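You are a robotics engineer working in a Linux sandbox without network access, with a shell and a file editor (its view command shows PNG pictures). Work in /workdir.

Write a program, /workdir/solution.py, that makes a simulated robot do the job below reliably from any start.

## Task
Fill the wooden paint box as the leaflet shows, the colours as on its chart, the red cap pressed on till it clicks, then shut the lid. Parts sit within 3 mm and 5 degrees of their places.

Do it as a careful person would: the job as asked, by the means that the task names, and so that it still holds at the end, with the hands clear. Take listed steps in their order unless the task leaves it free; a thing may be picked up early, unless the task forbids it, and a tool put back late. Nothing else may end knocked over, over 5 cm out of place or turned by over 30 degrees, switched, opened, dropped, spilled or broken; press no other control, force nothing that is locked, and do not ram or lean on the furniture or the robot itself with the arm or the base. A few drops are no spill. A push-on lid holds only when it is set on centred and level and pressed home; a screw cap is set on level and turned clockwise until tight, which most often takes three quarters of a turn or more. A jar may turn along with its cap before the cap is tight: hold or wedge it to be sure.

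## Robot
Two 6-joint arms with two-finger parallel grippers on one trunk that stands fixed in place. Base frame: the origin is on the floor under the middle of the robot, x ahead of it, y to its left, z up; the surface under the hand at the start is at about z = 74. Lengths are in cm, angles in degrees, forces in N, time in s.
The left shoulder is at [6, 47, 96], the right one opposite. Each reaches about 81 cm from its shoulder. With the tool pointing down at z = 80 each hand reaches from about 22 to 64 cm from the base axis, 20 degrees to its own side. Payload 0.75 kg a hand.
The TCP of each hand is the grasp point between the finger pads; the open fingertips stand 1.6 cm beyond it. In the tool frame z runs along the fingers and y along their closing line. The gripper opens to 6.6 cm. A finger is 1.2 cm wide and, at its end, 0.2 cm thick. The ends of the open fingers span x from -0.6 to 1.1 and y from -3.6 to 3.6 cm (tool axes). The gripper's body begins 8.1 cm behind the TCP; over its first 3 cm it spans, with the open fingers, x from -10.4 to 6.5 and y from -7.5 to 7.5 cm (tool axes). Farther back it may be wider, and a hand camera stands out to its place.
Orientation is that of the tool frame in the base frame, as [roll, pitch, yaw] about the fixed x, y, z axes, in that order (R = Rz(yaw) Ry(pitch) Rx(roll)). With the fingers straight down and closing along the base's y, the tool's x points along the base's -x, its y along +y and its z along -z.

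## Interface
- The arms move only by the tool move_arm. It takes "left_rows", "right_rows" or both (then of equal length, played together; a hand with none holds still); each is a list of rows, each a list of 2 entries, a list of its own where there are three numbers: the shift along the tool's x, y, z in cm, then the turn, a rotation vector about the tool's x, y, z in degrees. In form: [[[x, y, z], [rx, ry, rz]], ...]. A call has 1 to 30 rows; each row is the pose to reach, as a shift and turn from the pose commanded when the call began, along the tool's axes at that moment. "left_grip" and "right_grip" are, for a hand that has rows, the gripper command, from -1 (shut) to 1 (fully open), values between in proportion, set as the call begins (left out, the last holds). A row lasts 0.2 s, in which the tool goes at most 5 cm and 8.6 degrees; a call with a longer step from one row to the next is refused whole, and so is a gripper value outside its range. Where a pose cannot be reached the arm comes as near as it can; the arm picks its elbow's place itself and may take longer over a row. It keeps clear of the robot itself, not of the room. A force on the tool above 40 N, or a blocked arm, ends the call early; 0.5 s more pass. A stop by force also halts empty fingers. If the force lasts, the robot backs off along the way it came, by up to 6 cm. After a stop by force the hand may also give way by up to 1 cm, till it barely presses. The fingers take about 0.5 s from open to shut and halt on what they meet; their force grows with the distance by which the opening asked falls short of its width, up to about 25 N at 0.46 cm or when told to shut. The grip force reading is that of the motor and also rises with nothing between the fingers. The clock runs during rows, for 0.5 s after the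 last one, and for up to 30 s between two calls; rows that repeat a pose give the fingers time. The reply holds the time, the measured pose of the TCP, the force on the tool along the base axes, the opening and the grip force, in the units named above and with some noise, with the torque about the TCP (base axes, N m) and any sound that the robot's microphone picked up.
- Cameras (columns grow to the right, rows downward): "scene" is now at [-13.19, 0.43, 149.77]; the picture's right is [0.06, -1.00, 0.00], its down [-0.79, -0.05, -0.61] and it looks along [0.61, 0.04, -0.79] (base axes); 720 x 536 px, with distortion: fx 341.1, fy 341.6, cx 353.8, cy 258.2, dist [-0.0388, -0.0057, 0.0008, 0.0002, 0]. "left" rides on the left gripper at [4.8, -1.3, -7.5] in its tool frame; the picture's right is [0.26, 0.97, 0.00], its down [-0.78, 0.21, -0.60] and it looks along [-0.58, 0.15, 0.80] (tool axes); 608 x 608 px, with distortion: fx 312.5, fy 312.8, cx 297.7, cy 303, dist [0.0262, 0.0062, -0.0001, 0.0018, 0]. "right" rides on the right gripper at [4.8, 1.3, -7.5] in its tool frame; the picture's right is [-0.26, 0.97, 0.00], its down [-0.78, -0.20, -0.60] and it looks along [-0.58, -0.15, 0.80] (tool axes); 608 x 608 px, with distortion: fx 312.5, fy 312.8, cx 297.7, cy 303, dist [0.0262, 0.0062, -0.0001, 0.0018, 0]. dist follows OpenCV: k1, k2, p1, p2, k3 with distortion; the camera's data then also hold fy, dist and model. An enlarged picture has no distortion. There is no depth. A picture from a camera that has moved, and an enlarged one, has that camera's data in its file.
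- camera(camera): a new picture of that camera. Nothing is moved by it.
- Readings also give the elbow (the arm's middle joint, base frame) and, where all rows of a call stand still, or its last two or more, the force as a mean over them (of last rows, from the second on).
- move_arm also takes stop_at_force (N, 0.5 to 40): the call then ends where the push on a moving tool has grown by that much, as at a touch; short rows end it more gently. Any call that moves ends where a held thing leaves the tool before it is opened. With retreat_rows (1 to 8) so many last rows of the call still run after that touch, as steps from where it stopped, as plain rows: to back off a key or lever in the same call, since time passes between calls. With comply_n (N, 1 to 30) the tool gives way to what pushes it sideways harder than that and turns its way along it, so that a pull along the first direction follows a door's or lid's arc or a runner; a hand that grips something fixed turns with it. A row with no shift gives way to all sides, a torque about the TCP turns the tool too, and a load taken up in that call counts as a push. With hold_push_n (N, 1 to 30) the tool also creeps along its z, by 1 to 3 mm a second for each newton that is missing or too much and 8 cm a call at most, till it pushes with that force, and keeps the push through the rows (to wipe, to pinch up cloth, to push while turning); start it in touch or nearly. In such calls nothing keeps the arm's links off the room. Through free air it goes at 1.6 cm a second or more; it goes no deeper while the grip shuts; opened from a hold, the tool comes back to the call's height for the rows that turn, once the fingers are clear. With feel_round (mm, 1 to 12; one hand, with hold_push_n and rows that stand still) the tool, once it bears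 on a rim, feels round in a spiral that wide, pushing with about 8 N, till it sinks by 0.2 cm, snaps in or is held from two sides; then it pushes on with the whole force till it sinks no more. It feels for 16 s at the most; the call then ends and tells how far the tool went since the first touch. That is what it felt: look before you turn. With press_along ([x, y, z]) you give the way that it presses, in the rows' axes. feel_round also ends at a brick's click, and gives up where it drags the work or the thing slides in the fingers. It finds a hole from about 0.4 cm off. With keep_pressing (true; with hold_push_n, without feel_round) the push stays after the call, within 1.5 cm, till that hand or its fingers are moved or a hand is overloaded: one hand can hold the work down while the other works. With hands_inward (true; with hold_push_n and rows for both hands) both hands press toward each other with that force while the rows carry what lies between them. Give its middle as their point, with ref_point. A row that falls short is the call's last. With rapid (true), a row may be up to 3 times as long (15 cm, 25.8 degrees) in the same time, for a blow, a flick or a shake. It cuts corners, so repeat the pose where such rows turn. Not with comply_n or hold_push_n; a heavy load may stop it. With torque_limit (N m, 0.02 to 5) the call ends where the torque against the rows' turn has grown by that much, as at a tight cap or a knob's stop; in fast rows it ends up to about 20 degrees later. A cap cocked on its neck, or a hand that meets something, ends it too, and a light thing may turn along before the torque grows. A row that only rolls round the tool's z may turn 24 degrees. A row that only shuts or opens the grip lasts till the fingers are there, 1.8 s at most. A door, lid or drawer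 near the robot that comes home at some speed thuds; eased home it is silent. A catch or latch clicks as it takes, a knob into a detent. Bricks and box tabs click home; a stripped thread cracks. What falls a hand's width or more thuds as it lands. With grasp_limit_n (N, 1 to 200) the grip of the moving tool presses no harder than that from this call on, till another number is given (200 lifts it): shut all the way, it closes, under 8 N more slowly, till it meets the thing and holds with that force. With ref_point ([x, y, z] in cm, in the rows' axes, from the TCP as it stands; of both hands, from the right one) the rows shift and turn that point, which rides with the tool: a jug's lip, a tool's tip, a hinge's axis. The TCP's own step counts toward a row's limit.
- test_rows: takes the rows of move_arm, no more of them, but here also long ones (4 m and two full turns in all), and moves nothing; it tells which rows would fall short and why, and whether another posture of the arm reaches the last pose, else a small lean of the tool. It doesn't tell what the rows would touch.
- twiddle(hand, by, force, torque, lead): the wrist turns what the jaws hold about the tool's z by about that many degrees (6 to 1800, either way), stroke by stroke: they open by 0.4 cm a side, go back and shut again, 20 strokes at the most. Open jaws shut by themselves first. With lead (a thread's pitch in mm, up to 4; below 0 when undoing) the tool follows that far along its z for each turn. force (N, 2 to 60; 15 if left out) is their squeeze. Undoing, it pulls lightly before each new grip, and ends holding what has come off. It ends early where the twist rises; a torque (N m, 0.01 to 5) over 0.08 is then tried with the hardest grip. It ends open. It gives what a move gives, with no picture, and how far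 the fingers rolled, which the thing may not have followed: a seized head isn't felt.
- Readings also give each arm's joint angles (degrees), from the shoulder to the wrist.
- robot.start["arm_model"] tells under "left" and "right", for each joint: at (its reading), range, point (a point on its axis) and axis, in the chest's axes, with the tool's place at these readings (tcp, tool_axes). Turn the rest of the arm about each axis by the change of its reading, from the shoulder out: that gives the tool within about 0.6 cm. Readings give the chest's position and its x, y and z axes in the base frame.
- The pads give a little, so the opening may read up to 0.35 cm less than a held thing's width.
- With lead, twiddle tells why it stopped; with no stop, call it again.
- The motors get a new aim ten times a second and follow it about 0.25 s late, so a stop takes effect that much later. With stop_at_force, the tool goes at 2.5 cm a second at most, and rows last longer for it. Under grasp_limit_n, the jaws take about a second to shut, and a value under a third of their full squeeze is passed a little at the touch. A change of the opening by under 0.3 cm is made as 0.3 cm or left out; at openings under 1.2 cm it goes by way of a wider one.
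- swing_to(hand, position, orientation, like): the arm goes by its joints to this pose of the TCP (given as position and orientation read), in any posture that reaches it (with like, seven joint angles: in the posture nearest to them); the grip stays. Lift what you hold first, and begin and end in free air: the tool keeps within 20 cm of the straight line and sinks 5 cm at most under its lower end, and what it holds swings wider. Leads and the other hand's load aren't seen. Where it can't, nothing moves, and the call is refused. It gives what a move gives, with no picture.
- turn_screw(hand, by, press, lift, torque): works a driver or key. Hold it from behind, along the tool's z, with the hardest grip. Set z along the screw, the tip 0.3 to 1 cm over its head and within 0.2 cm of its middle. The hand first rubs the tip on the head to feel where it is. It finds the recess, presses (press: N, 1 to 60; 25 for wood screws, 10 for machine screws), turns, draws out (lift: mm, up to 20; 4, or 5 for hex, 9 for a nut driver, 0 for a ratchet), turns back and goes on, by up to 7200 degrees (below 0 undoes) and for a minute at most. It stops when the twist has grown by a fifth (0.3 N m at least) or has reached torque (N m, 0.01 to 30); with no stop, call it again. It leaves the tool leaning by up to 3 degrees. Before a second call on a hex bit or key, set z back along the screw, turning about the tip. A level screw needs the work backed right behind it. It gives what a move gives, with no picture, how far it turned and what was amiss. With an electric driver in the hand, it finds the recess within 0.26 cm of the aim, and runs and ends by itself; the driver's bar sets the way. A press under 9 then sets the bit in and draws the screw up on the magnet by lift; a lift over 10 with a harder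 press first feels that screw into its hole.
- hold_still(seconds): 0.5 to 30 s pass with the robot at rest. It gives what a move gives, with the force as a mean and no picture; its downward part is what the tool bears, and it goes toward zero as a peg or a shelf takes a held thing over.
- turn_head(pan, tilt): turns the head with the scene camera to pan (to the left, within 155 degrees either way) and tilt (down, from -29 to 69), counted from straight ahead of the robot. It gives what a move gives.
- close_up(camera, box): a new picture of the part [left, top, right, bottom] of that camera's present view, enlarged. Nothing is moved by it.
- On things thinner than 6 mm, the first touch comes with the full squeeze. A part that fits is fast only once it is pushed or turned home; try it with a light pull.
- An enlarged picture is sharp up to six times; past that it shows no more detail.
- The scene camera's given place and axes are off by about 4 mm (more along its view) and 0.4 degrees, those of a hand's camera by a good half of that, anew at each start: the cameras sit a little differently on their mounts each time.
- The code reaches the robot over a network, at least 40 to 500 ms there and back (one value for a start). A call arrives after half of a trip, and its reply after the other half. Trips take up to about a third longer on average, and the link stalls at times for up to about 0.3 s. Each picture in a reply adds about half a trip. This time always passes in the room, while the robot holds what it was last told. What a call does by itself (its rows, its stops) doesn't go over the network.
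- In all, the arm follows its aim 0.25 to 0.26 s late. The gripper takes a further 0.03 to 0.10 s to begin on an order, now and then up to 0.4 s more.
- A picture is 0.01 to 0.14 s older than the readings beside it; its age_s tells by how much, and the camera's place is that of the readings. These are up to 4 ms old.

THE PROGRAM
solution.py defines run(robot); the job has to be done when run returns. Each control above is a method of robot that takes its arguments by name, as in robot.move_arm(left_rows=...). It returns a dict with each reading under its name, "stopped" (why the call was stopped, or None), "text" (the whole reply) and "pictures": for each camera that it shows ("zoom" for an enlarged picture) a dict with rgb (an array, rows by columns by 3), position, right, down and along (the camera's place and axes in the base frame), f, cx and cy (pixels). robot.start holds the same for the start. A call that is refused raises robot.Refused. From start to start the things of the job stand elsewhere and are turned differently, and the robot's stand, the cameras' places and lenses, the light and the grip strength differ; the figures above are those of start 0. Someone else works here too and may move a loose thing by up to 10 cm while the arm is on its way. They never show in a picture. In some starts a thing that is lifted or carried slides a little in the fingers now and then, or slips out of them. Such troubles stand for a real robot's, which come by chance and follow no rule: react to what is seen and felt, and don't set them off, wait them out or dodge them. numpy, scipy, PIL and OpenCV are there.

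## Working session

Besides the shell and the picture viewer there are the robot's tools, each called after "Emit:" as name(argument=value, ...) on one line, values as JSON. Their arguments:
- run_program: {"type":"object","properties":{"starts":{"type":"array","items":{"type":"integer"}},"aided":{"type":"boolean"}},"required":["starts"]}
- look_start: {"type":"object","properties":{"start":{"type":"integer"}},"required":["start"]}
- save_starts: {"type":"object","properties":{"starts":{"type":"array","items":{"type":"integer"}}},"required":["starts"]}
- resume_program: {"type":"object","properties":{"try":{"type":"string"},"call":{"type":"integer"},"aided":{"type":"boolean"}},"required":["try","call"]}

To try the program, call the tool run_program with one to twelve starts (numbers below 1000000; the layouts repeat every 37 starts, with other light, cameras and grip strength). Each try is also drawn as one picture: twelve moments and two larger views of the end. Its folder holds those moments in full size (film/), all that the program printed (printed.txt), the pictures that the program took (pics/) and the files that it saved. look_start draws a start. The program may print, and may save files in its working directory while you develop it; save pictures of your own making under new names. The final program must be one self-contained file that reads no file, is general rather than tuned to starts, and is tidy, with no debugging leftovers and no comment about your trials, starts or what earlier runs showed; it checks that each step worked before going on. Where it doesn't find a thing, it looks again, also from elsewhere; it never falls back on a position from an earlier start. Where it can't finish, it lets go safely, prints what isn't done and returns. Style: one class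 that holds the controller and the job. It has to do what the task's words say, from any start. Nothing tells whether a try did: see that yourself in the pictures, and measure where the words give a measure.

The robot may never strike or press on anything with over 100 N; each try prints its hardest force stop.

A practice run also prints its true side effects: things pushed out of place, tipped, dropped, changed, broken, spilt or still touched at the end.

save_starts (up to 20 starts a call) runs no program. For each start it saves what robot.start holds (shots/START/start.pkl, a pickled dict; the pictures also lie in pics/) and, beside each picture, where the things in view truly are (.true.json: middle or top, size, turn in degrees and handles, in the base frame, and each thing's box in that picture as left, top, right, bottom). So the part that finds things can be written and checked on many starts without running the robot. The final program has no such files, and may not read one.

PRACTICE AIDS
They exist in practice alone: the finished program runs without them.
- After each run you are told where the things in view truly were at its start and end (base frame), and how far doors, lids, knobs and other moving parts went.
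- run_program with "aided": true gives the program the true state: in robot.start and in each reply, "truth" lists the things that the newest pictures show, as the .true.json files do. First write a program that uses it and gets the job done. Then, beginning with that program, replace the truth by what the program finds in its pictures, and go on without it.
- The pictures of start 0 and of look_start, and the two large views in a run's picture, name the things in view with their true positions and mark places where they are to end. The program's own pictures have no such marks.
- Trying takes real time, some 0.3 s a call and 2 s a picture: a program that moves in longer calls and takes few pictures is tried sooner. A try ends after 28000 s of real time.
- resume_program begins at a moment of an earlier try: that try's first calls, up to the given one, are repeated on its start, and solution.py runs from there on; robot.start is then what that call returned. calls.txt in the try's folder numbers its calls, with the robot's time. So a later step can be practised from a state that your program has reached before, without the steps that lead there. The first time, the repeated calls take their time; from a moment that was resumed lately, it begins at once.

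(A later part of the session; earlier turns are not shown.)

```bash
cd /workdir; sed -n 780,1100p src/60_job.py; ps aux | grep python | head; cat tools/sits.py; cat /tmp/s.py
```

```text
        self.travel(hand, raised(place @ arm.grasp, 2), TABLE + 4)
        view = self.look_at(hand, place, size, 3.5)
        self.sight_load(hand, view)
        if self.over_box(place):
            self.require_box(hand, view, view.tool @ inv(arm.grasp), size)
            place = self.box @ inv(box) @ place
        self.settle(hand, raised(place @ arm.grasp, 0.6), 0.2, 2)
        self.move(hand, raised(place @ arm.grasp, -0.3), 0.3)
        self.let_go(hand, 0.5)

    def enter(self, hand, corner, lower):
        """Lowers a corner of the held part into its place, pushes it to its stop, sinks it and levels the part.

        The corner is first set down lower than usual by the given length. Tells whether the part went all the way down.
        """
        arm, name = self.arms[hand], self.arms[hand].load
        play, full = PARTS[name].play, depth_of(name)
        bite = min(PARTS[name].bite + lower, full - 0.15)
        way, low, stop = way_of(name, corner), low_corner(name, corner), play + 0.07

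        def tool(*stage):
            return self.box @ entry(name, corner, *stage) @ arm.grasp

        def glide(first, last, rows):
            """Goes between two stages of shift, depth, share of the tilt, sideways and downward push."""
            stages = np.linspace(first, last, rows)
            self.play(hand, [tool(*stage[:3]) for stage in stages],
                      [side * self.box[:3, :3] @ way - down * Z for side, down in stages[:, 3:]])
            return inv(self.box @ seat_of(name)) @ self.tool(hand) @ inv(arm.grasp)

        self.travel(hand, tool(-0.3, -1.6), TABLE + 4)
        self.sight_pocket(hand)
        self.settle(hand, tool(-0.3, -0.3), 0.15, 3)
        self.note('stage', name, hand, 'over', corner)
        self.move(hand, tool(-0.3, bite), 0.2)
        self.settle(hand, tool(-0.3, bite), 0.1, 3)
        self.note('stage', name, hand, 'settled', corner)
        for push in (0.9, 1.8):
            glide((-0.15, bite, 1, push / 3, 0), (stop, bite + 0.05, 1, push, 0.5), 3)
            self.note('stage', name, hand, 'pushed', corner)
            off = glide((stop, bite + 0.15, 1, push, 1), (stop, full, 1, push, 4), 4)
            self.note('stage', name, hand, 'sunk', corner)
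            miss = carry(off, low) - low
            if miss[2] < 0.2 + play:
                off = glide((stop, full, 0.9, 0.9, 4), (play, full, 0, 0.3, 4), 8)
                self.note('stage', name, hand, 'seat', corner)
                break
            if (miss * np.sign(way)).max() > stop + 0.25:
                break
        if miss[2] >= 0.2 + play or off[2, 3] > full / 2 + play:
            return False
        self.box = self.box @ pose(off[:3, 3] * (1, 1, 0) - play * way)
        if play > 0.1:
            self.settle(hand, tool(0, full - 0.3, 0), 0.08)
            glide((0, full - 0.1, 0, 0, 0), (0, full, 0, 0, 2), 2)
        return True

    def insert(self, hand):
        """Puts the held part into its place, with another corner first if it doesn't go in."""
        arm, name = self.arms[hand], self.arms[hand].load
        options = self.corners(hand, name, arm.grasp)
        options = [corner for cost, corner in options if cost <= options[0][0] + 5]
        self.clicked &= name != 'cap'
        for turns, lower in ((0, 0), (0, 0.15), (1, 0.1), (2, 0.2)):
            if self.enter(hand, options[(turns + self.setbacks) % len(options)], lower):
                if name == 'cap':
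                    self.press(hand, self.tool(hand), 24)
                elif name in COLOURS and width_in(PARTS[name], arm.grasp) < 3:
                    # Between two pans the fingers have room to open only near the top.
                    self.move(hand, raised(self.tool(hand), 0.3), 0.15)
                    self.note('stage', name, hand, 'lifted', options[0])
                return self.let_go(hand, 0.25)
            arm.trim[:] = 0
            self.move(hand, raised(self.tool(hand), 1.8), 0.6)
        raise RuntimeError(f'the {name} does not go into its place')

    def press(self, hand, T, most):
        """Presses down ever harder from a pose, till the cap clicks."""
        for force in range(6, most + 1, 6):
            if self.clicked or self.play(hand, [T] * 3, [(less - force) * Z for less in (4, 2, 0)]):
                break
            self.note('press', 'cap', force, show(inv(T) @ self.tool(hand)), self.state[hand + '_contact_force'])

    def press_cap(self):
        """Presses the cap on with the shut fingertips."""
        cap, costs = PARTS['cap'], self.hold_costs('cap')
        side, azimuth, lean = np.unravel_index(costs.argmin(), costs.shape)
        hand, axes = HANDS[side], self.box @ grasp_of(cap, cap.azimuths[azimuth], LEANS[lean])
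        self.park(HANDS[1 - side])
        self.travel(hand, tips_at(carry(self.box @ seat_of('cap'), (cap.size[2] + 3) * Z), axes), opening=FULL_OPENING)
        self.require_box(hand, self.look(hand), self.box @ seat_of('cap'), cap.size)
        top = tips_at(carry(self.box @ seat_of('cap'), cap.size[2] * Z), axes)
        self.grip(hand, 0, grasp_limit_n=200)
        self.settle(hand, raised(top, 1))
        self.move(hand, top, 0.4)
        self.press(hand, top, 36)
        self.move(hand, drawn_in(hand, raised(top, 3)), 1.0)

    def sits(self, view, name, least):
        """Whether a picture shows a part in its place, with at least this share of its edges, rather than askew."""
        part, seat = PARTS[name], self.box @ seat_of(name)
        snug, *loose = (fit(view, seat, self.part_model(name, seat), leeway(part, *offs)) for offs in (
            ((0.04 + part.play, 0.08, 0.05), 0.4, 0.5), (0.1 + part.play, 3, 1.5), (0.15 + part.play, 10, 2)))
        found = max([snug] + [other for other in loose if other.met > snug.met + 0.1], key=lambda option: option.met)
        self.note('seated', name, view, found, seat)
        self.note('snug', name, 'snug %.2f loose %.2f discord %.2f' % (snug.met, found.met, discord(view, part, seat)), show(inv(seat) @ found.pose))
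        return found.met > least and misfit(name, inv(seat) @ found.pose) < 0.22

    def seated(self, name, hand=None):
        """Looks whether a part sits in its place, with the given hand's camera or from a hand brought over it."""
        seat, size = self.box @ seat_of(name), PARTS[name].size
        if norm(self.poses[name][:3, 3] - seat[:3, 3]) > 1.5:
            return False
        hand = hand or self.overlook(carry(seat, hull_points(np.add(size, (5, 5, 0)))))
        if hand is None:
            raise RuntimeError(f'the place of the {name} is out of sight')
        view = self.look_at(hand, seat, size, 3.5)
        self.require_box(hand, view, self.poses[name], size)
        return self.sits(view, name, 0.52)

    def free_hands(self):
        """Lifts the hands clear, and puts back whatever they still hold."""
        for hand, arm in self.arms.items():
            if self.tool(hand)[2, 3] < DECK + 5:
                arm.trim[:] = 0
                self.move(hand, drawn_in(hand, raised(self.tool(hand), 3)), 1.0)
        for hand, arm in self.arms.items():
            if arm.load:
                self.find_box()
                self.set_down(hand, self.poses[arm.load])

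    def advance(self, name):
        """Takes a part one step on: into the box, or to a spot on the way. Tells whether it is in."""
        if self.seated(name):
            return True
        plan = self.approach(name)
        self.take(name, plan.hand, plan.grasp)
        if plan.place is not None:
            self.set_down(plan.hand, plan.place)
            return False
        self.insert(plan.hand)
        return self.seated(name, plan.hand)

    def put_in(self, name):
        """Takes a part to its place in the box, and starts anew from wherever it is after a setback."""
        known, self.setbacks = name in self.poses, 0
        for _ in range(ATTEMPTS):
            try:
                if not known:
                    self.free_hands()
                    self.find_box()
                    self.fetch_box(3.5)
                    known = self.locate(name)
                if not known:
                    break
                if self.advance(name):
                    if name == 'cap' and not self.clicked:
                        self.press_cap()
                    self.placed.append(name)
                    del self.poses[name]
                    return
            except RuntimeError as setback:
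                print(f'Trying again: {setback}.')
                self.note('ERR', name, setback)
                known, self.setbacks = False, self.setbacks + 1
        raise RuntimeError(f'the {name} could not be put in' if name in self.poses else f'the {name} is not to be seen')

    # Shutting the lid.

    def lid_stroke(self, box, start, end):
        """The hand, and its poses in the box's frame, that best take the lid by its tab from one angle to another."""
        fingers, body = gripper_points(TAB_WIDTH)
        points = np.vstack([fingers[fingers[:, 2] < -0.5], body])
        angles = np.r_[np.arange(start, max(end, 10), -2), np.arange(min(start, max(end, 10)), end - 0.5, -0.4)]
        best = Record(merit=-np.inf, ease=0, hand=None)
        for hand, azimuth, first, last in product(HANDS, (270, 90), range(15, 80, 5), np.arange(20, 50 + end / 4, 5)):
            def hold(angle):
                return tab_hold(angle, azimuth, np.interp(angle, (end, start), (last, first)))

            ease, skew = 12, (abs(90 - start - first) + abs(90 - end - last)) / 10
            for angle in np.linspace(start, end, 5):
                T = box @ hold(angle)
                q = self.angles(hand, T)
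                ease = min(ease, slack(q))
                if ease <= max(0, best.merit + skew):
                    break
                near = np.vstack([carry(T, points), forearm_points(hand, q)])
                ease = min(ease, 25 * gap(near, [plinth()] + box_blocks(box, angle)))
            if ease > max(0, best.merit + skew):
                best = Record(merit=ease - skew, ease=ease, hand=hand, angles=angles, holds=[hold(a) for a in angles])
        return best

    def sight_lid(self, view, angles, off):
        """Measures the lid's angle, and by it the box's pose; tells whether the lid was seen near one of the angles."""
        tries = [(self.box @ lid_frame(angle), np.vstack([freedom(inv(lid_frame(angle)), (off, off, off / 3), (0, 0, 5 * off)),
                                                          freedom(np.eye(4), 0, (2, 0, 0))])) for angle in angles]
        found = best_fit(view, lid_edges, tries, 0.85)
        self.note('box', 'lid', view, found, tries[0][0])
        if found.met < 0.5:
            return False
        self.lid = np.degrees(np.arctan2(-found.pose[2, 1], found.pose[2, 2]))
        self.box = found.pose @ inv(lid_frame(self.lid))
        return True

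    def find_lid(self):
        """Finds how far the lid is open; it stands high as long as the deck shows."""
        try:
            self.find_box()
            angles, off = np.arange(28, LID_OPEN + 1, 4), 0.05
        except RuntimeError:
            angles, off = np.arange(0, 45, 4), 0.4
        view = self.look('scene', carry(self.box, hull_points((BOX_LENGTH + 3, BOX_WIDTH + 10, BOX_WIDTH))))
        if not self.sight_lid(view, angles, off):
            self.lid = np.clip(self.lid, angles[1], angles[-1])
        self.note('lid', 'angle', self.lid, show(self.box))

    def lower_lid(self, end, force):
        """Pinches the lid's tab lightly, so that it can turn between the fingers, and eases the lid down to an angle."""
        stroke = self.lid_stroke(self.box, self.lid, end)
        if stroke.hand is None:
            raise RuntimeError('the lid is out of reach')
        hand, first = stroke.hand, stroke.holds[0]
        self.park(HANDS[hand == 'left'])
        self.travel(hand, self.box @ first @ pose(-3.5 * Z), opening=FULL_OPENING)
        if not self.sight_lid(self.look(hand), [self.lid], 0.25):
            raise RuntimeError('the lid is not where it was')
        first = self.box @ lid_frame(self.lid) @ inv(lid_frame(stroke.angles[0])) @ first
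        self.settle(hand, first @ pose(-2 * Z), 0.2)
        self.move(hand, first, 0.4)
        self.settle(hand, first, 0.15, 2)
        self.grip(hand, 0, grasp_limit_n=force)
        self.note('tab', hand, stroke.ease, self.opening(hand))
        for done in range(1, len(stroke.holds), 10):
            poses = [self.box @ hold for hold in stroke.holds[done:done + 10]]
            if abs(self.opening(hand) - TAB_WIDTH) > 0.4 or self.play(hand, poses):
                break
            self.note('lid', hand, show(inv(poses[-1]) @ self.tool(hand)), self.opening(hand))
            self.lid = max(stroke.angles[done:done + 10][-1], 0)
        held = abs(self.opening(hand) - TAB_WIDTH) < 0.4
        self.move(hand, self.tool(hand))
        self.grip(hand, TAB_WIDTH + 2)
        self.move(hand, self.tool(hand) @ pose(-3.5 * Z), 1.0)
        if not held or self.lid > end + 1:
            raise RuntimeError('the tab got away from the fingers')

    def shut_lid(self):
        """Lowers the lid till it is seen to be shut, with a new pinch halfway, where it still stays up by itself."""
        for attempt in range(ATTEMPTS):
            try:
                for end in (LID_HALF, 0):
                    if self.lid > 1.2 * end:
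                        self.lower_lid(end, min(10 + 4 * attempt, 22))
            except RuntimeError as setback:
                print(f'Trying again: {setback}.')
            self.find_lid()
            if self.lid < 2:
                return
        raise RuntimeError('the lid does not shut')

    # The job.

    def prepare(self):
        """Learns the room and the arms, finds the parts and brings the box within reach."""
        self.find_box()
        self.survey_room()
        self.note('room', 'box', show(self.box), vars(self.room))
        for hand in HANDS:
            self.calibrate(hand)
        self.survey(ORDER)
        self.note('survey', 'missing', [name for name in ORDER if name not in self.poses])
        self.home = self.best_place()
        self.fetch_box(1.5)
        self.survey(ORDER)
        self.note('survey', 'missing', [name for name in ORDER if name not in self.poses])

    def review(self):
        """Looks the box over, and takes the parts that don't seem to sit in it off the list."""
        self.find_box()
        view = self.look('scene', carry(self.box, hull_points((BOX_LENGTH + 1, BOX_WIDTH + 1, 2))))
        for name in list(self.placed):
            if not (name == 'pot' and 'cap' in self.placed or self.sits(view, name, 0.65)):
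                self.placed.remove(name)
                self.poses[name] = self.box @ seat_of(name)

    def fill(self):
        """Puts in the parts that aren't in the box yet, in the leaflet's order."""
        for name in ORDER:
            if name not in self.placed and (name != 'cap' or 'pot' in self.placed):
                try:
                    self.put_in(name)
                except RuntimeError as failure:
                    print(f'Left for now: {failure}.')
                    self.free_hands()
                self.note('done', name)

    def work(self):
        """Does the job; if it can't be finished, lets go and tells what is left."""
        try:
            self.prepare()
            self.note('done', 'ready')
            self.fill()
            self.review()
            self.fill()
            if len(self.placed) == len(ORDER):
                self.find_box()
                self.shut_lid()
        except RuntimeError as failure:
            print(f'Stopped: {failure}.')
        try:
            self.free_hands()
            for hand in HANDS:
                self.park(hand)
        except RuntimeError as failure:
            print(f'The hands could not be cleared: {failure}.')
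        left = [f'putting in the {name}' for name in ORDER if name not in self.placed]
        left += ['hearing the cap click'] * (not self.clicked) + ['shutting the lid'] * int(self.lid >= 2)
        print(f'Not done: {", ".join(left)}.' if left else 'The paint box is filled and shut.')


def run(robot):
    PaintBoxJob(robot).work()
agent    12113  0.0  0.0   4320  2656 ?        S    11:00   0:00 grep python
from nv import *
from disc import casts
from multiprocessing import Pool
import re
class R: start=pickle.load(open('shots/8/start.pkl','rb'))
def score(j,view,name):
    part, seat = PARTS[name], j.box @ seat_of(name)
    snug, *loose = (fit(view, seat, j.part_model(name, seat), leeway(part, *offs)) for offs in (
        ((0.04 + part.play, 0.08, 0.05), 0.4, 0.5), (0.1 + part.play, 3, 1.5), (0.15 + part.play, 10, 2)))
    found = max([snug] + [other for other in loose if other.met > snug.met + 0.1], key=lambda option: option.met)
    return found.met, misfit(name, inv(seat) @ found.pose), discord(view,part,found.pose)
def one(run):
    j=PaintBoxJob(R()); c=casts(run); rows=[]; rng=np.random.default_rng(0)
    l=[x for x in open(f'runs/{run}/log.txt') if ' room box' in x]
    a=[float(x) for x in re.findall(r'-?\d+\.?\d*(?:e-?\d+)?',l[0].split('room box')[1].split('{')[0])]; box=pose(a[:3],turn(a[3:6]))
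    z=V(sorted(glob.glob(f'runs/{run}/pics/0[01]?_zoom.png'))[0][:-4]); c['scene']=z.cast=cast_of(z,box); j.box=box
    for name in ORDER: rows.append((run,'scene',name,False,*score(j,z,name)))
    for kind,name,view,guess,found,box,placed,hand,f in views(run,('seated',)):
        view.cast=c[hand]; j.box=box
        rows.append((run,hand,name,True,*score(j,view,name),f))
        if hand!='scene':
            for o in ORDER:
                if o not in placed and o!=name and showing(view,pixels(view,[carry(box@seat_of(o),hull_points(PARTS[o].size))])).mean()>.6:
                    rows.append((run,hand,o,False,*score(j,view,o),f))
    return rows
if __name__=='__main__':
    cv2.setNumThreads(1)
    runs=[r for r in sorted(os.listdir('runs')) if r[:3] in sys.argv[1:]]
    with Pool(2) as p: rows=sum(p.map(one,runs),[])
    pickle.dump(rows,open('/tmp/sits.pkl','wb'))cat: /tmp/s.py: No such file or directory
```

```bash
cd /workdir; cat src/00_head.py src/10_geom.py src/20_fit.py
```

```text
"""Fills the wooden paint box as its leaflet shows, and shuts the lid.

Lengths are in cm and angles in degrees. A pose is a 4 x 4 matrix. The box's frame lies in the
middle of its deck, x to the right as seen from the front, y toward the hinge. A part's frame lies
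in the middle of its underside, with the axes that the box has once the part is in its pocket.
"""
from copy import copy
from itertools import product
from types import SimpleNamespace as Record

import cv2
import numpy as np
from scipy.optimize import least_squares
from scipy.spatial.transform import Rotation

X, Y, Z = np.eye(3)
ATTEMPTS = 8
DETOUR = 3.0

# The arms.
SHOULDER = {'left': np.array([6., 47., 96.]), 'right': np.array([6., -47., 96.])}
SENSE = {'left': -1, 'right': 1}
UPPER_ARM, ELBOW_OFFSET, FOREARM, HAND = 30.0, 5.96, 30.0, 19.97
JOINT_RANGE = np.array([[-120, 120], [-100, 69], [22, 172], [-120, 120], [12, 122], [-170, 170]])
STIFFNESS = np.array([4300, 26500, 22700, 1000, 3700, 1000])
MOST_TRIM = np.array([6, 2, 2, 7, 3, 7])
FULL_OPENING = 6.6
TIP = np.array([0.25, 0, 1.6])
HANDS = ('left', 'right')
ERROR_SPREAD = np.repeat([1.5, 1, 1, 4, 4, 5, 0.7, 0.4, 0.15, 0.3], [1, 1, 1, 1, 1, 1, 3, 3, 3, 3])
PLINTH_FRONT, PLINTH_TOP = 19.4, 85.4
EASY_REACH = 58.0
STRETCHED = 50.0

# The box.
TABLE, BOARD = 74.0, 74.8
BENCH_MIDDLE = np.array([45., 0., TABLE])
BOX_LENGTH, BOX_WIDTH, BOX_HEIGHT = 27.0, 15.0, 1.7
DECK = TABLE + BOX_HEIGHT
WOOD = (190, 158, 119)
POCKET_DEPTH, NECK_HEIGHT = 0.8, 0.5
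LID_OPEN, LID_HALF, LID_DEPTH = 112.0, 68.0, 2.4
TAB, TAB_WIDTH = (0, -15.9, 0.95), 3.2
COLOURS = ['yellow', 'orange', 'red', 'pink', 'purple', 'blue',
           'teal', 'green', 'beige', 'brown', 'grey', 'black']
ORDER = COLOURS + ['pot', 'pad', 'dish', 'cap', 'vial', 'brush']
POCKETS = {name: (-11.3 + 2.9 * (i % 6), 4.35 - 5.3 * (i // 6), 2.5, 3.9)
           for i, name in enumerate(COLOURS)}
POCKETS.update(dish=(9.1, 4.35, 6.7, 3.9), pad=(11.2, -0.95, 2.7, 3.9), pot=(7.0, -0.95, 3.3, 3.3),
               vial=(9.0, -5.55, 6.4, 1.95), brush=(-4.5, -5.55, 15.8, 1.35))
FINGER_RECESS = (-4.5, -5.55, 3.6, 3.1)


def turn(axis, degrees=1.0):
    """Rotation matrix about an axis whose length scales the angle."""
    return cv2.Rodrigues(np.radians(np.asarray(axis, float) * degrees))[0]


def rotvec(R):
    return Rotation.from_matrix(R[:3, :3]).as_rotvec(degrees=True)


def pose(p=(0, 0, 0), R=np.eye(3)):
    T = np.eye(4)
    T[:3, :3], T[:3, 3] = R[:3, :3], p
    return T


def flat(x, y, z, yaw=0.0):
    return pose((x, y, z), turn(Z, yaw))


def inv(T):
    return pose(-T[:3, :3].T @ T[:3, 3], T[:3, :3].T)


def carry(T, points):
    return np.asarray(points, float) @ T[:3, :3].T + T[:3, 3]


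def yaw_of(T):
    return np.degrees(np.arctan2(T[1, 0] - T[0, 1], T[0, 0] + T[1, 1]))


def tilt_of(T):
    return np.degrees(np.arccos(np.clip(T[2, 2], -1, 1)))


def wrap(degrees, period=360.0):
    return (degrees + period / 2) % period - period / 2


def norm(v):
    return np.linalg.norm(v, axis=-1)


def unit(v):
    return v / np.maximum(norm(v), 1e-9)[..., None]


def blend(A, B, share):
    """The pose that lies this share of the way from A to B."""
    return pose(A[:3, 3] + share * (B[:3, 3] - A[:3, 3]),
                A[:3, :3] @ turn(rotvec(inv(A) @ B), share))


def leaning(azimuth, lean):
    """Tool axes: fingers down, the wrist leaning toward the azimuth with the camera under it."""
    return turn(Z, azimuth) @ turn(X, 180) @ turn(Y, -lean)


def raised(T, height):
    return flat(0, 0, height) @ T


def about(point, R):
    """The turn R about a point."""
    return pose(point - R @ np.asarray(point, float), R)


def between(A, B, step=3.0, degrees=6.0):
    """Evenly spaced poses that lead from A to B."""
    count = int(max(norm(B[:3, 3] - A[:3, 3]) / step, norm(rotvec(inv(A) @ B)) / degrees)) + 1
    return [blend(A, B, i / count) for i in range(1, count)] + [B]


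def sweep(A, B, via, spin):
    """Poses from A to B that turn about the vertical, by spin more than they must, and pass a spot."""
    R = B[:3, :3] @ A[:3, :3].T
    yaw = yaw_of(R)
    rest = rotvec(turn(Z, -yaw) @ R)
    a, b = A[:3, 3], B[:3, 3]
    bend = 0 * Z if via is None else np.r_[via - (a + b)[:2] / 2, 0]
    count = int(max((norm(b - a) + 2.5 * norm(bend)) / 3, (abs(yaw + spin) + norm(rest)) / 6.5)) + 1
    return [pose(a + s * (b - a) + 4 * s * (1 - s) * bend, turn(Z, s * (yaw + spin)) @ turn(rest, s) @ A[:3, :3])
            for s in np.arange(1, count + 1) / count]


def shift_between(A, B, radius=10.0):
    """How far apart two poses put the points of a thing of this radius."""
    return norm(A[:3, 3] - B[:3, 3]) + radius * np.radians(norm(rotvec(inv(A) @ B)))


def hull_points(size):
    """Points on the surface of a block that stands on the origin."""
    axes = [np.linspace(-length / 2, length / 2, int(length / 1.5) + 2) for length in size]
    return np.stack(np.meshgrid(*axes), -1).reshape(-1, 3) + size[2] / 2 * Z


def twisted(twist):
    """The pose that a small twist (shift, turn in radians) leads to."""
    v, w = twist[:3], twist[3:]
    return pose(v + np.cross(w, v) / 2 + np.cross(w, np.cross(w, v)) / 6, turn(np.degrees(w)))


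def forward(hand, q):
    """Pose of the TCP at these six joint angles."""
    s = SENSE[hand]
    upper = turn(Z, s * q[0]) @ turn(Y, q[1])
    fore = upper @ turn(Y, q[2])
    tool = fore @ turn(Z, s * q[3]) @ turn(Y, q[4]) @ turn(Z, s * q[5])
    return pose(SHOULDER[hand] + upper @ [ELBOW_OFFSET, 0, UPPER_ARM] + FOREARM * fore[:, 2]
                + HAND * tool[:, 2], tool)


def backward(hand, T):
    """Joint angles for a pose of the TCP; beyond its reach the arm is stretched out."""
    s = SENSE[hand]
    wrist = T[:3, 3] - HAND * T[:3, 2] - SHOULDER[hand]
    upper, reach = np.hypot(UPPER_ARM, ELBOW_OFFSET), np.sqrt(wrist @ wrist)
    offset = np.degrees(np.arctan2(ELBOW_OFFSET, UPPER_ARM))
    bend, rise, slope = np.degrees(np.arccos(np.clip(
        [(reach ** 2 - upper ** 2 - FOREARM ** 2) / (2 * upper * FOREARM),
         (reach ** 2 + upper ** 2 - FOREARM ** 2) / (2 * upper * reach), wrist[2] / reach], -1, 1)))
    azimuth = np.degrees(np.arctan2(wrist[1], wrist[0]))
    q2, q3 = slope - rise - offset, bend + offset
    M = (turn(Z, azimuth) @ turn(Y, q2 + q3)).T @ T[:3, :3]
    q4, q5, q6 = np.degrees(np.arctan2([M[1, 2], np.hypot(M[0, 2], M[1, 2]), M[2, 1]],
                                       [M[0, 2], M[2, 2], -M[2, 0]]))
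    return np.array([s * azimuth, q2, q3, s * q4, q5, s * q6])


def drawn_in(hand, T):
    """The pose, drawn level toward the shoulder as far as is needed to reach it with ease."""
    wrist = T[:3, 3] - HAND * T[:3, 2] - SHOULDER[hand]
    excess = norm(wrist[:2]) - np.sqrt(EASY_REACH ** 2 - wrist[2] ** 2)
    return pose(-max(excess, 0) * unit(wrist * (1, 1, 0))) @ T


def forearm_points(hand, q):
    """Points along the underside of the forearm."""
    upper = turn(Z, SENSE[hand] * q[0]) @ turn(Y, q[1])
    along = (upper @ turn(Y, q[2]))[:, 2]
    return SHOULDER[hand] + upper @ [ELBOW_OFFSET, 0, UPPER_ARM] + np.outer(np.arange(10, 31, 2.5), along) - 3.5 * Z


def slack(q):
    """By how many degrees the joint angles lie inside their working ranges."""
    return min((q - JOINT_RANGE[:, 0]).min(), (JOINT_RANGE[:, 1] - q).min())


def droop(q):
    """By how much the soft joints settle below their aim, and how wide their friction's band is."""
    load = 0.61 * np.sin(np.radians(q[1] + 11)) + 0.4 * np.sin(np.radians(q[1] + q[2]))
    return (np.array([0, 1.45 * load, 0.55, 0, 0, 0]),
            np.array([0.27, 0.15 + 0.6 * abs(load), 0.33, 0.15, 0.12, 0.15]))


def give(hand, q, force):
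    """By how much the soft joints give when the fingertips push with a force."""
    here = carry(forward(hand, q), TIP)
    levers = np.array([carry(forward(hand, q + step), TIP) - here for step in 0.1 * np.eye(6)]) / np.radians(0.1)
    return np.degrees(levers @ force / STIFFNESS)


def true_pose(hand, errors, q):
    """Where the tool truly is at these readings, given the errors of the joints, base and hand."""
    return base_error(errors) @ forward(hand, q + errors[:6]) @ pose(errors[12:15], turn(errors[15:]))


def true_angles(hand, errors, T):
    """The joint readings at which the tool truly has this pose."""
    return backward(hand, inv(base_error(errors)) @ T @ inv(pose(errors[12:15], turn(errors[15:])))) - errors[:6]


def base_error(errors):
    return pose(errors[6:9]) @ about(BENCH_MIDDLE, turn(errors[9:12]))


def gap(points, blocks):
    """The least distance of the points from blocks (pose, size) that stand on their poses."""
    if not blocks:
        return np.inf
    poses, sizes = (np.array(column, float) for column in zip(*blocks))
    local = poses[:, :3, :3].transpose(0, 2, 1) @ (points.T - poses[:, :3, 3:])
    out = np.abs(local - (sizes / 2 * Z)[..., None]) - sizes[..., None] / 2
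    return (np.sqrt(np.square(np.maximum(out, 0)).sum(1)) + np.minimum(out.max(1), 0)).min()
def view_of(picture):
    """A picture with its lens and with the camera's pose as it is read."""
    axes = np.column_stack([picture['right'], picture['down'], picture['along']])
    image = np.asarray(picture['rgb'], np.float32)
    return Record(image=image, hidden=np.zeros(image.shape[:2], np.float32), cast=np.ones(3),
                  pose=pose(picture['position'], Rotation.from_matrix(axes).as_matrix()),
                  focal=np.array([picture['f'], picture.get('fy', picture['f'])]),
                  centre=np.array([picture['cx'], picture['cy']]),
                  dist=np.asarray(picture.get('dist', np.zeros(5)), float))


def project(view, points):
    """Pixels of points that are given in the camera's frame."""
    depth = np.maximum(points[..., 2], 0.2)
    x, y = np.clip(points[..., 0] / depth, -2, 2), np.clip(points[..., 1] / depth, -2, 2)
    k1, k2, p1, p2 = view.dist[:4]
    r2 = np.minimum(x * x + y * y, 3.0)
    gain = 1 + k1 * r2 + k2 * r2 * r2
    return np.stack([x * gain + 2 * p1 * x * y + p2 * (r2 + 2 * x * x),
                     y * gain + 2 * p2 * x * y + p1 * (r2 + 2 * y * y)], -1) * view.focal + view.centre


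def pixels(view, points):
    """Pixels of points that are given in the base frame."""
    return project(view, carry(inv(view.pose), points))


def sample(image, uv):
    uv = np.asarray(uv, np.float32)
    return cv2.remap(image, uv[..., 0], uv[..., 1], cv2.INTER_LINEAR, borderMode=cv2.BORDER_REPLICATE)


def inside(view, uv, border=3):
    height, width = view.image.shape[:2]
    return ((uv >= border) & (uv < np.array([width, height]) - border - 1)).all(-1)


def showing(view, uv):
    """Which pixels lie in the picture and behind nothing that is known to hide it."""
    return inside(view, uv) & (sample(view.hidden, uv) < 0.5)


def line(a, b, lighter=(0, 0, 0), step=0.25, gap=0.15):
    """Samples along an edge: rows of place, direction and the side that looks lighter, if known."""
    a, b = np.asarray(a, float), np.asarray(b, float)
    length = norm(b - a)
    shares = np.linspace(gap, length - gap, max(2, int(length / step))) / length
    rest = np.tile(np.r_[(b - a) / length, lighter], (len(shares), 1))
    return np.column_stack([a + shares[:, None] * (b - a), rest])


def outline(corners, z, outward=0, **spacing):
    """Edges of a level anticlockwise polygon; outward is 1 if it is lighter outside, -1 if inside."""
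    corners = [np.array([x, y, z]) for x, y in corners]
    return np.vstack([line(a, b, outward * np.cross(unit(b - a), Z), **spacing)
                      for a, b in zip(corners, corners[1:] + corners[:1])])


def rectangle(x, y, length, width):
    return [(x + i * length / 2, y + j * width / 2) for i, j in ((-1, -1), (1, -1), (1, 1), (-1, 1))]


def ring(x, y, z, radius, outward=0, count=40):
    a = np.arange(count) * 2 * np.pi / count
    out = np.column_stack([np.cos(a), np.sin(a), 0 * a])
    return np.column_stack([radius * out + [x, y, z], np.cross(Z, out), outward * out])


def moved(T, edges):
    return np.column_stack([carry(T, edges[:, :3]), edges[:, 3:6] @ T[:3, :3].T, edges[:, 6:9] @ T[:3, :3].T])


def behind(points, eye, T, size, margin=0.0):
    """Which points are hidden from the eye by a block that stands on the pose T."""
    half = np.asarray(size) / 2
    a, b = carry(inv(T), eye) - half * Z, carry(inv(T), points) - half * Z
    way = np.where(np.abs(b - a) < 1e-9, 1e-9, b - a)
    t1, t2 = (-half - margin - a) / way, (half + margin - a) / way
    near, far = np.minimum(t1, t2).max(-1), np.maximum(t1, t2).min(-1)
    return (near < far) & (near < 1) & (far > 0)


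def freedom(frame, shifts, turns):
    """How far a thing may be off: shifts along and turns about a frame's axes, as twists (v, w)."""
    origin, axes = frame[:3, 3], frame[:3, :3].T
    twists = [np.r_[axis * s, 0, 0, 0] for axis, s in zip(axes, np.broadcast_to(shifts, 3)) if s]
    for axis, degrees in zip(axes, np.broadcast_to(turns, 3)):
        if degrees:
            w = axis * np.radians(degrees)
            twists.append(np.r_[np.cross(origin, w), w])
    return np.array(twists)


def edge_scan(view, T, edges, twists, reach, stride):
    """Contrast across each model edge, and how many pixels each twist moves that edge."""
    C = inv(view.pose) @ T
    points = carry(C, edges[:, :3])
    uv = project(view, points)

    def image_way(ways):
        return (project(view, points + 0.01 * ways @ C[:3, :3].T) - uv) / 0.01

    along = unit(image_way(edges[:, 3:6]))
    across = along[:, ::-1] * [1, -1]
    lighter = np.sign((image_way(edges[:, 6:9]) * across).sum(1))
    gain = np.column_stack([(image_way(t[:3] + np.cross(t[3:], edges[:, :3])) * across).sum(1)
                            for t in twists])
    offsets = np.arange(-reach - 1, reach + 2) * stride
    spots = uv[:, None] + offsets[:, None] * across[:, None]
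    image = cv2.GaussianBlur(view.image, (0, 0), 0.7 * stride)
    strip = sum(sample(image, spots + k * stride * along[:, None]) for k in (-2, -1, 0, 1, 2)) / 5
    slope = (strip[:, 2:] - strip[:, :-2]) / (strip[:, 1:-1].mean(2, keepdims=True) / 2 + 60)
    signed = slope.mean(2) * lighter[:, None]
    contrast = np.where(lighter[:, None] == 0, norm(slope) / np.sqrt(3), np.maximum(signed, -0.25 * signed))
    valid = showing(view, spots[:, 1:-1])
    return contrast * valid, gain, valid[:, reach] & (points[:, 2] > 0.5)


def fit(view, guess, model, twists, slop=1.0):
    """Pose at which a model's edges lie on the picture's edges.

    model(eye) gives the edges that show from that place in its frame; twists, in that frame too,
    tell how far off the guess may be. The result tells the share of the edges that were met
    within slop pixels.
    """
    rng = np.random.default_rng(0)
    state = np.zeros(len(twists))
    result = Record(pose=guess, met=0.0, count=0)

    def scan(reach, stride):
        T = guess @ twisted(state @ twists)
        edges = model(carry(inv(T), view.pose[:3, 3]))
        if len(edges) < 8:
            return None
        contrast, gain, shown = edge_scan(view, T, edges, twists, reach, stride)
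        return (contrast[shown], gain[shown], edges[shown]) if shown.sum() >= 8 else None

    first = scan(2, 1)
    if first is None:
        return result
    span = np.percentile(norm(first[1]), 80)
    scale = 1.0
    while span * scale > 1.2:
        stride = max(1.0, span * scale / 10)
        found = scan(32, stride)
        if found is None:
            return result
        contrast, gain, _ = found
        keep = rng.permutation(len(gain))[:350]
        contrast, gain = contrast[keep], gain[keep] / stride
        score = (contrast / (contrast + 0.06)).astype(np.float32)
        rows = np.arange(len(gain))
        mean, root = np.zeros(len(state)), scale * np.eye(len(state))
        for blur in (2.5, 2.0, 1.5, 1.2, 1.0, 1.0):
            soft = cv2.GaussianBlur(score, (0, 0), blur, sigmaY=0.01)
            soft = np.pad(soft - soft.mean(1, keepdims=True), ((0, 0), (1, 1)))
            tries = mean + rng.standard_normal((1500, len(state))) @ root.T
            total = soft[rows, np.clip(np.rint(tries @ gain.T).astype(int) + 33, 0, 66)].sum(1)
            best = tries[np.argsort(0.4 * ((tries + state) ** 2).sum(1) - total)[:40]]
            mean = best[:12].mean(0)
            root = np.linalg.cholesky(1.3 * np.cov(best.T).reshape(len(state), -1) + 1e-5 * np.eye(len(state)))
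        state = state + mean
        scale *= 0.3
    for reach, limit in ((6, 4.0), (4, 2.5), (3, 1.6), (3, 1.3)):
        found = scan(reach, 1)
        if found is None:
            return result
        contrast, gain, edges = found
        rows, steps = np.arange(len(gain)), np.arange(1 - reach, reach)
        middle = contrast[:, 1:-1]
        peaks = middle * ((middle >= contrast[:, :-2]) & (middle > contrast[:, 2:]) & (contrast[:, :-2] > 0))
        k = (np.sqrt(peaks) * np.exp(-0.5 * (steps / limit) ** 2)).argmax(1)
        before, peak, after = contrast[rows, k], contrast[rows, k + 1], contrast[rows, k + 2]
        miss = steps[k] + np.clip(0.5 * (before - after) / np.minimum(before - 2 * peak + after, -1e-6), -1, 1)
        trust = np.clip((peaks[rows, k] - 0.015) / 0.06, 0, 1)
        change = np.zeros(len(state))
        for _ in range(5):
            rest = miss - gain @ change
            w = trust / (1 + (2.5 * rest / limit) ** 2) ** 2
            normal = gain.T @ (gain * w[:, None]) + np.eye(len(state))
            change = np.linalg.solve(normal, gain.T @ (w * miss) - state)
        state = state + change
    met = (trust > 0.15) & (np.abs(rest) < slop)
    return Record(pose=guess @ twisted(state @ twists), met=met.mean(), count=int(met.sum()), edges=edges, hit=met)


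def best_fit(view, model, tries, enough, slop=1.0):
    """The best of several fits from a guess with its twists; the first that meets enough edges will do."""
    best = None
    for guess, twists in tries:
        found = fit(view, guess, model, twists, slop)
        best = found if best is None or found.met > best.met + 0.03 else best
        if best.met > enough:
            break
    return best


def plan_view(view, area, z, scale):
    """A picture redrawn from above on a level plane: its points, its colours and what shows."""
    xs, ys = np.arange(area[0], area[1], 1 / scale), np.arange(area[2], area[3], 1 / scale)
    points = np.stack(np.broadcast_arrays(xs[:, None], ys, float(z)), -1)
    uv = pixels(view, points)
    density = view.focal[0] / norm(points.mean((0, 1)) - view.pose[:3, 3]) / scale
    return points, sample(cv2.GaussianBlur(view.image, (0, 0), 0.3 + 0.35 * density), uv), showing(view, uv)


def edge_maps(image, shown):
    """For 16 directions, how well each spot fits an edge that is lighter that way, then any edge."""
    level = np.log(image + 30)
    dx, dy = (cv2.Sobel(level, cv2.CV_32F, i, 1 - i).transpose(2, 0, 1).copy() / 4 for i in (0, 1))
    slopes = [dx * float(np.cos(a)) + dy * float(np.sin(a)) for a in np.arange(8) * np.pi / 8]
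    sizes = [np.sqrt((slope * slope).sum(0)) for slope in slopes]
    signed, plain = [], []
    for k in range(16):
        across, along = sizes[k % 8], sizes[(k + 4) % 8]
        scale = shown / (across + along + 0.25)
        signed.append((np.maximum(slopes[k % 8].sum(0) * (0.58 if k < 8 else -0.58), 0) - along / 2) * scale)
        plain.append((across - along) * scale)
    return [cv2.GaussianBlur(m, (0, 0), 0.7) for m in signed + plain]


def tone(colours):
    """Colours as their shares of red, green and blue, and their brightness with less weight."""
    level = np.float32(colours).sum(-1, keepdims=True) + 30
    return np.concatenate([3 * (np.float32(colours) + 10) / level, 0.28 * np.log(level)], -1)


def unlike(colours, choices, cast):
    """How far colours are from the nearest of some choices, as a camera with this colour cast shows them."""
    tones = tone(colours)
    return np.min([norm(tones - choice) for choice in tone(np.minimum(cast * choices, 255))], 0)


def facing(marks, eye):
    """The marks (point, normal, colours that it may have) that show well from the eye."""
    return [mark for mark in marks if unit(eye - mark[0]) @ mark[1] > 0.3]


def search(view, model, area, z, yaws, scale, count=3, marks=(), above=0.0):
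    """Poses at the height z at which a model's edges and marks best match the picture, the best first."""
    eye, level = view.pose[:3, 3], z + above
    middle = np.array([(area[0] + area[1]) / 2, (area[2] + area[3]) / 2, z])

    def shadow(points):
        return (eye + (points - eye) * ((level - eye[2]) / (points[:, 2:] - eye[2])) - middle)[:, :2] * scale

    templates, palettes = [], list({colours for _, _, colours in marks})
    for yaw in yaws:
        T = flat(*middle, yaw)
        edges = moved(T, model(carry(inv(T), eye)))
        spots = shadow(edges[:, :3])
        across = (shadow(edges[:, :3] + 0.01 * edges[:, 3:6]) - spots)[:, ::-1] * [1, -1]
        lighter = np.sign(((shadow(edges[:, :3] + 0.01 * edges[:, 6:]) - spots) * across).sum(1))
        way = np.rint(np.arctan2(across[:, 1], across[:, 0]) * 8 / np.pi) + 8 * (lighter < 0)
        rows = [np.column_stack([spots, way % 16 + 16 * (lighter == 0)])]
        rows += [np.c_[shadow(carry(T, [point])), 32 + palettes.index(colours)]
                 for point, _, colours in facing(marks, carry(inv(T), eye))]
        templates.append(np.rint(np.vstack(rows)).astype(int))
    border = max(np.abs(t[:, :2]).max(initial=0) for t in templates) + 1
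    points, image, shown = plan_view(view, np.add(area, np.array([-1, 1, -1, 1]) * border / scale), level, scale)
    maps = edge_maps(image, shown)
    for colours in palettes:
        likely = np.exp(-(unlike(image, colours, view.cast) / 0.3) ** 2)
        maps.append(cv2.GaussianBlur(np.where(shown, 0.25 + 0.75 * likely, 0.5), (0, 0), 0.15 * scale))
    core = np.s_[border:-border, border:-border]
    rows, columns = shown[core].shape
    scores = np.zeros((len(yaws), rows, columns), np.float32)
    for score, template in zip(scores, templates):
        for i, j, k in template + [border, border, 0]:
            (np.add if k < 32 else np.multiply)(score, maps[k][i:i + rows, j:j + columns], out=score)
        score /= max(len(template), 20)
    best, found = scores.max(0), []
    for _ in range(count):
        i, j = np.unravel_index(best.argmax(), best.shape)
        found.append(Record(pose=flat(*points[core][i, j, :2], z, yaws[scores[:, i, j].argmax()]), score=best[i, j]))
        cv2.circle(best, (int(j), int(i)), int(2 * scale), -1, -1)
    return found
```

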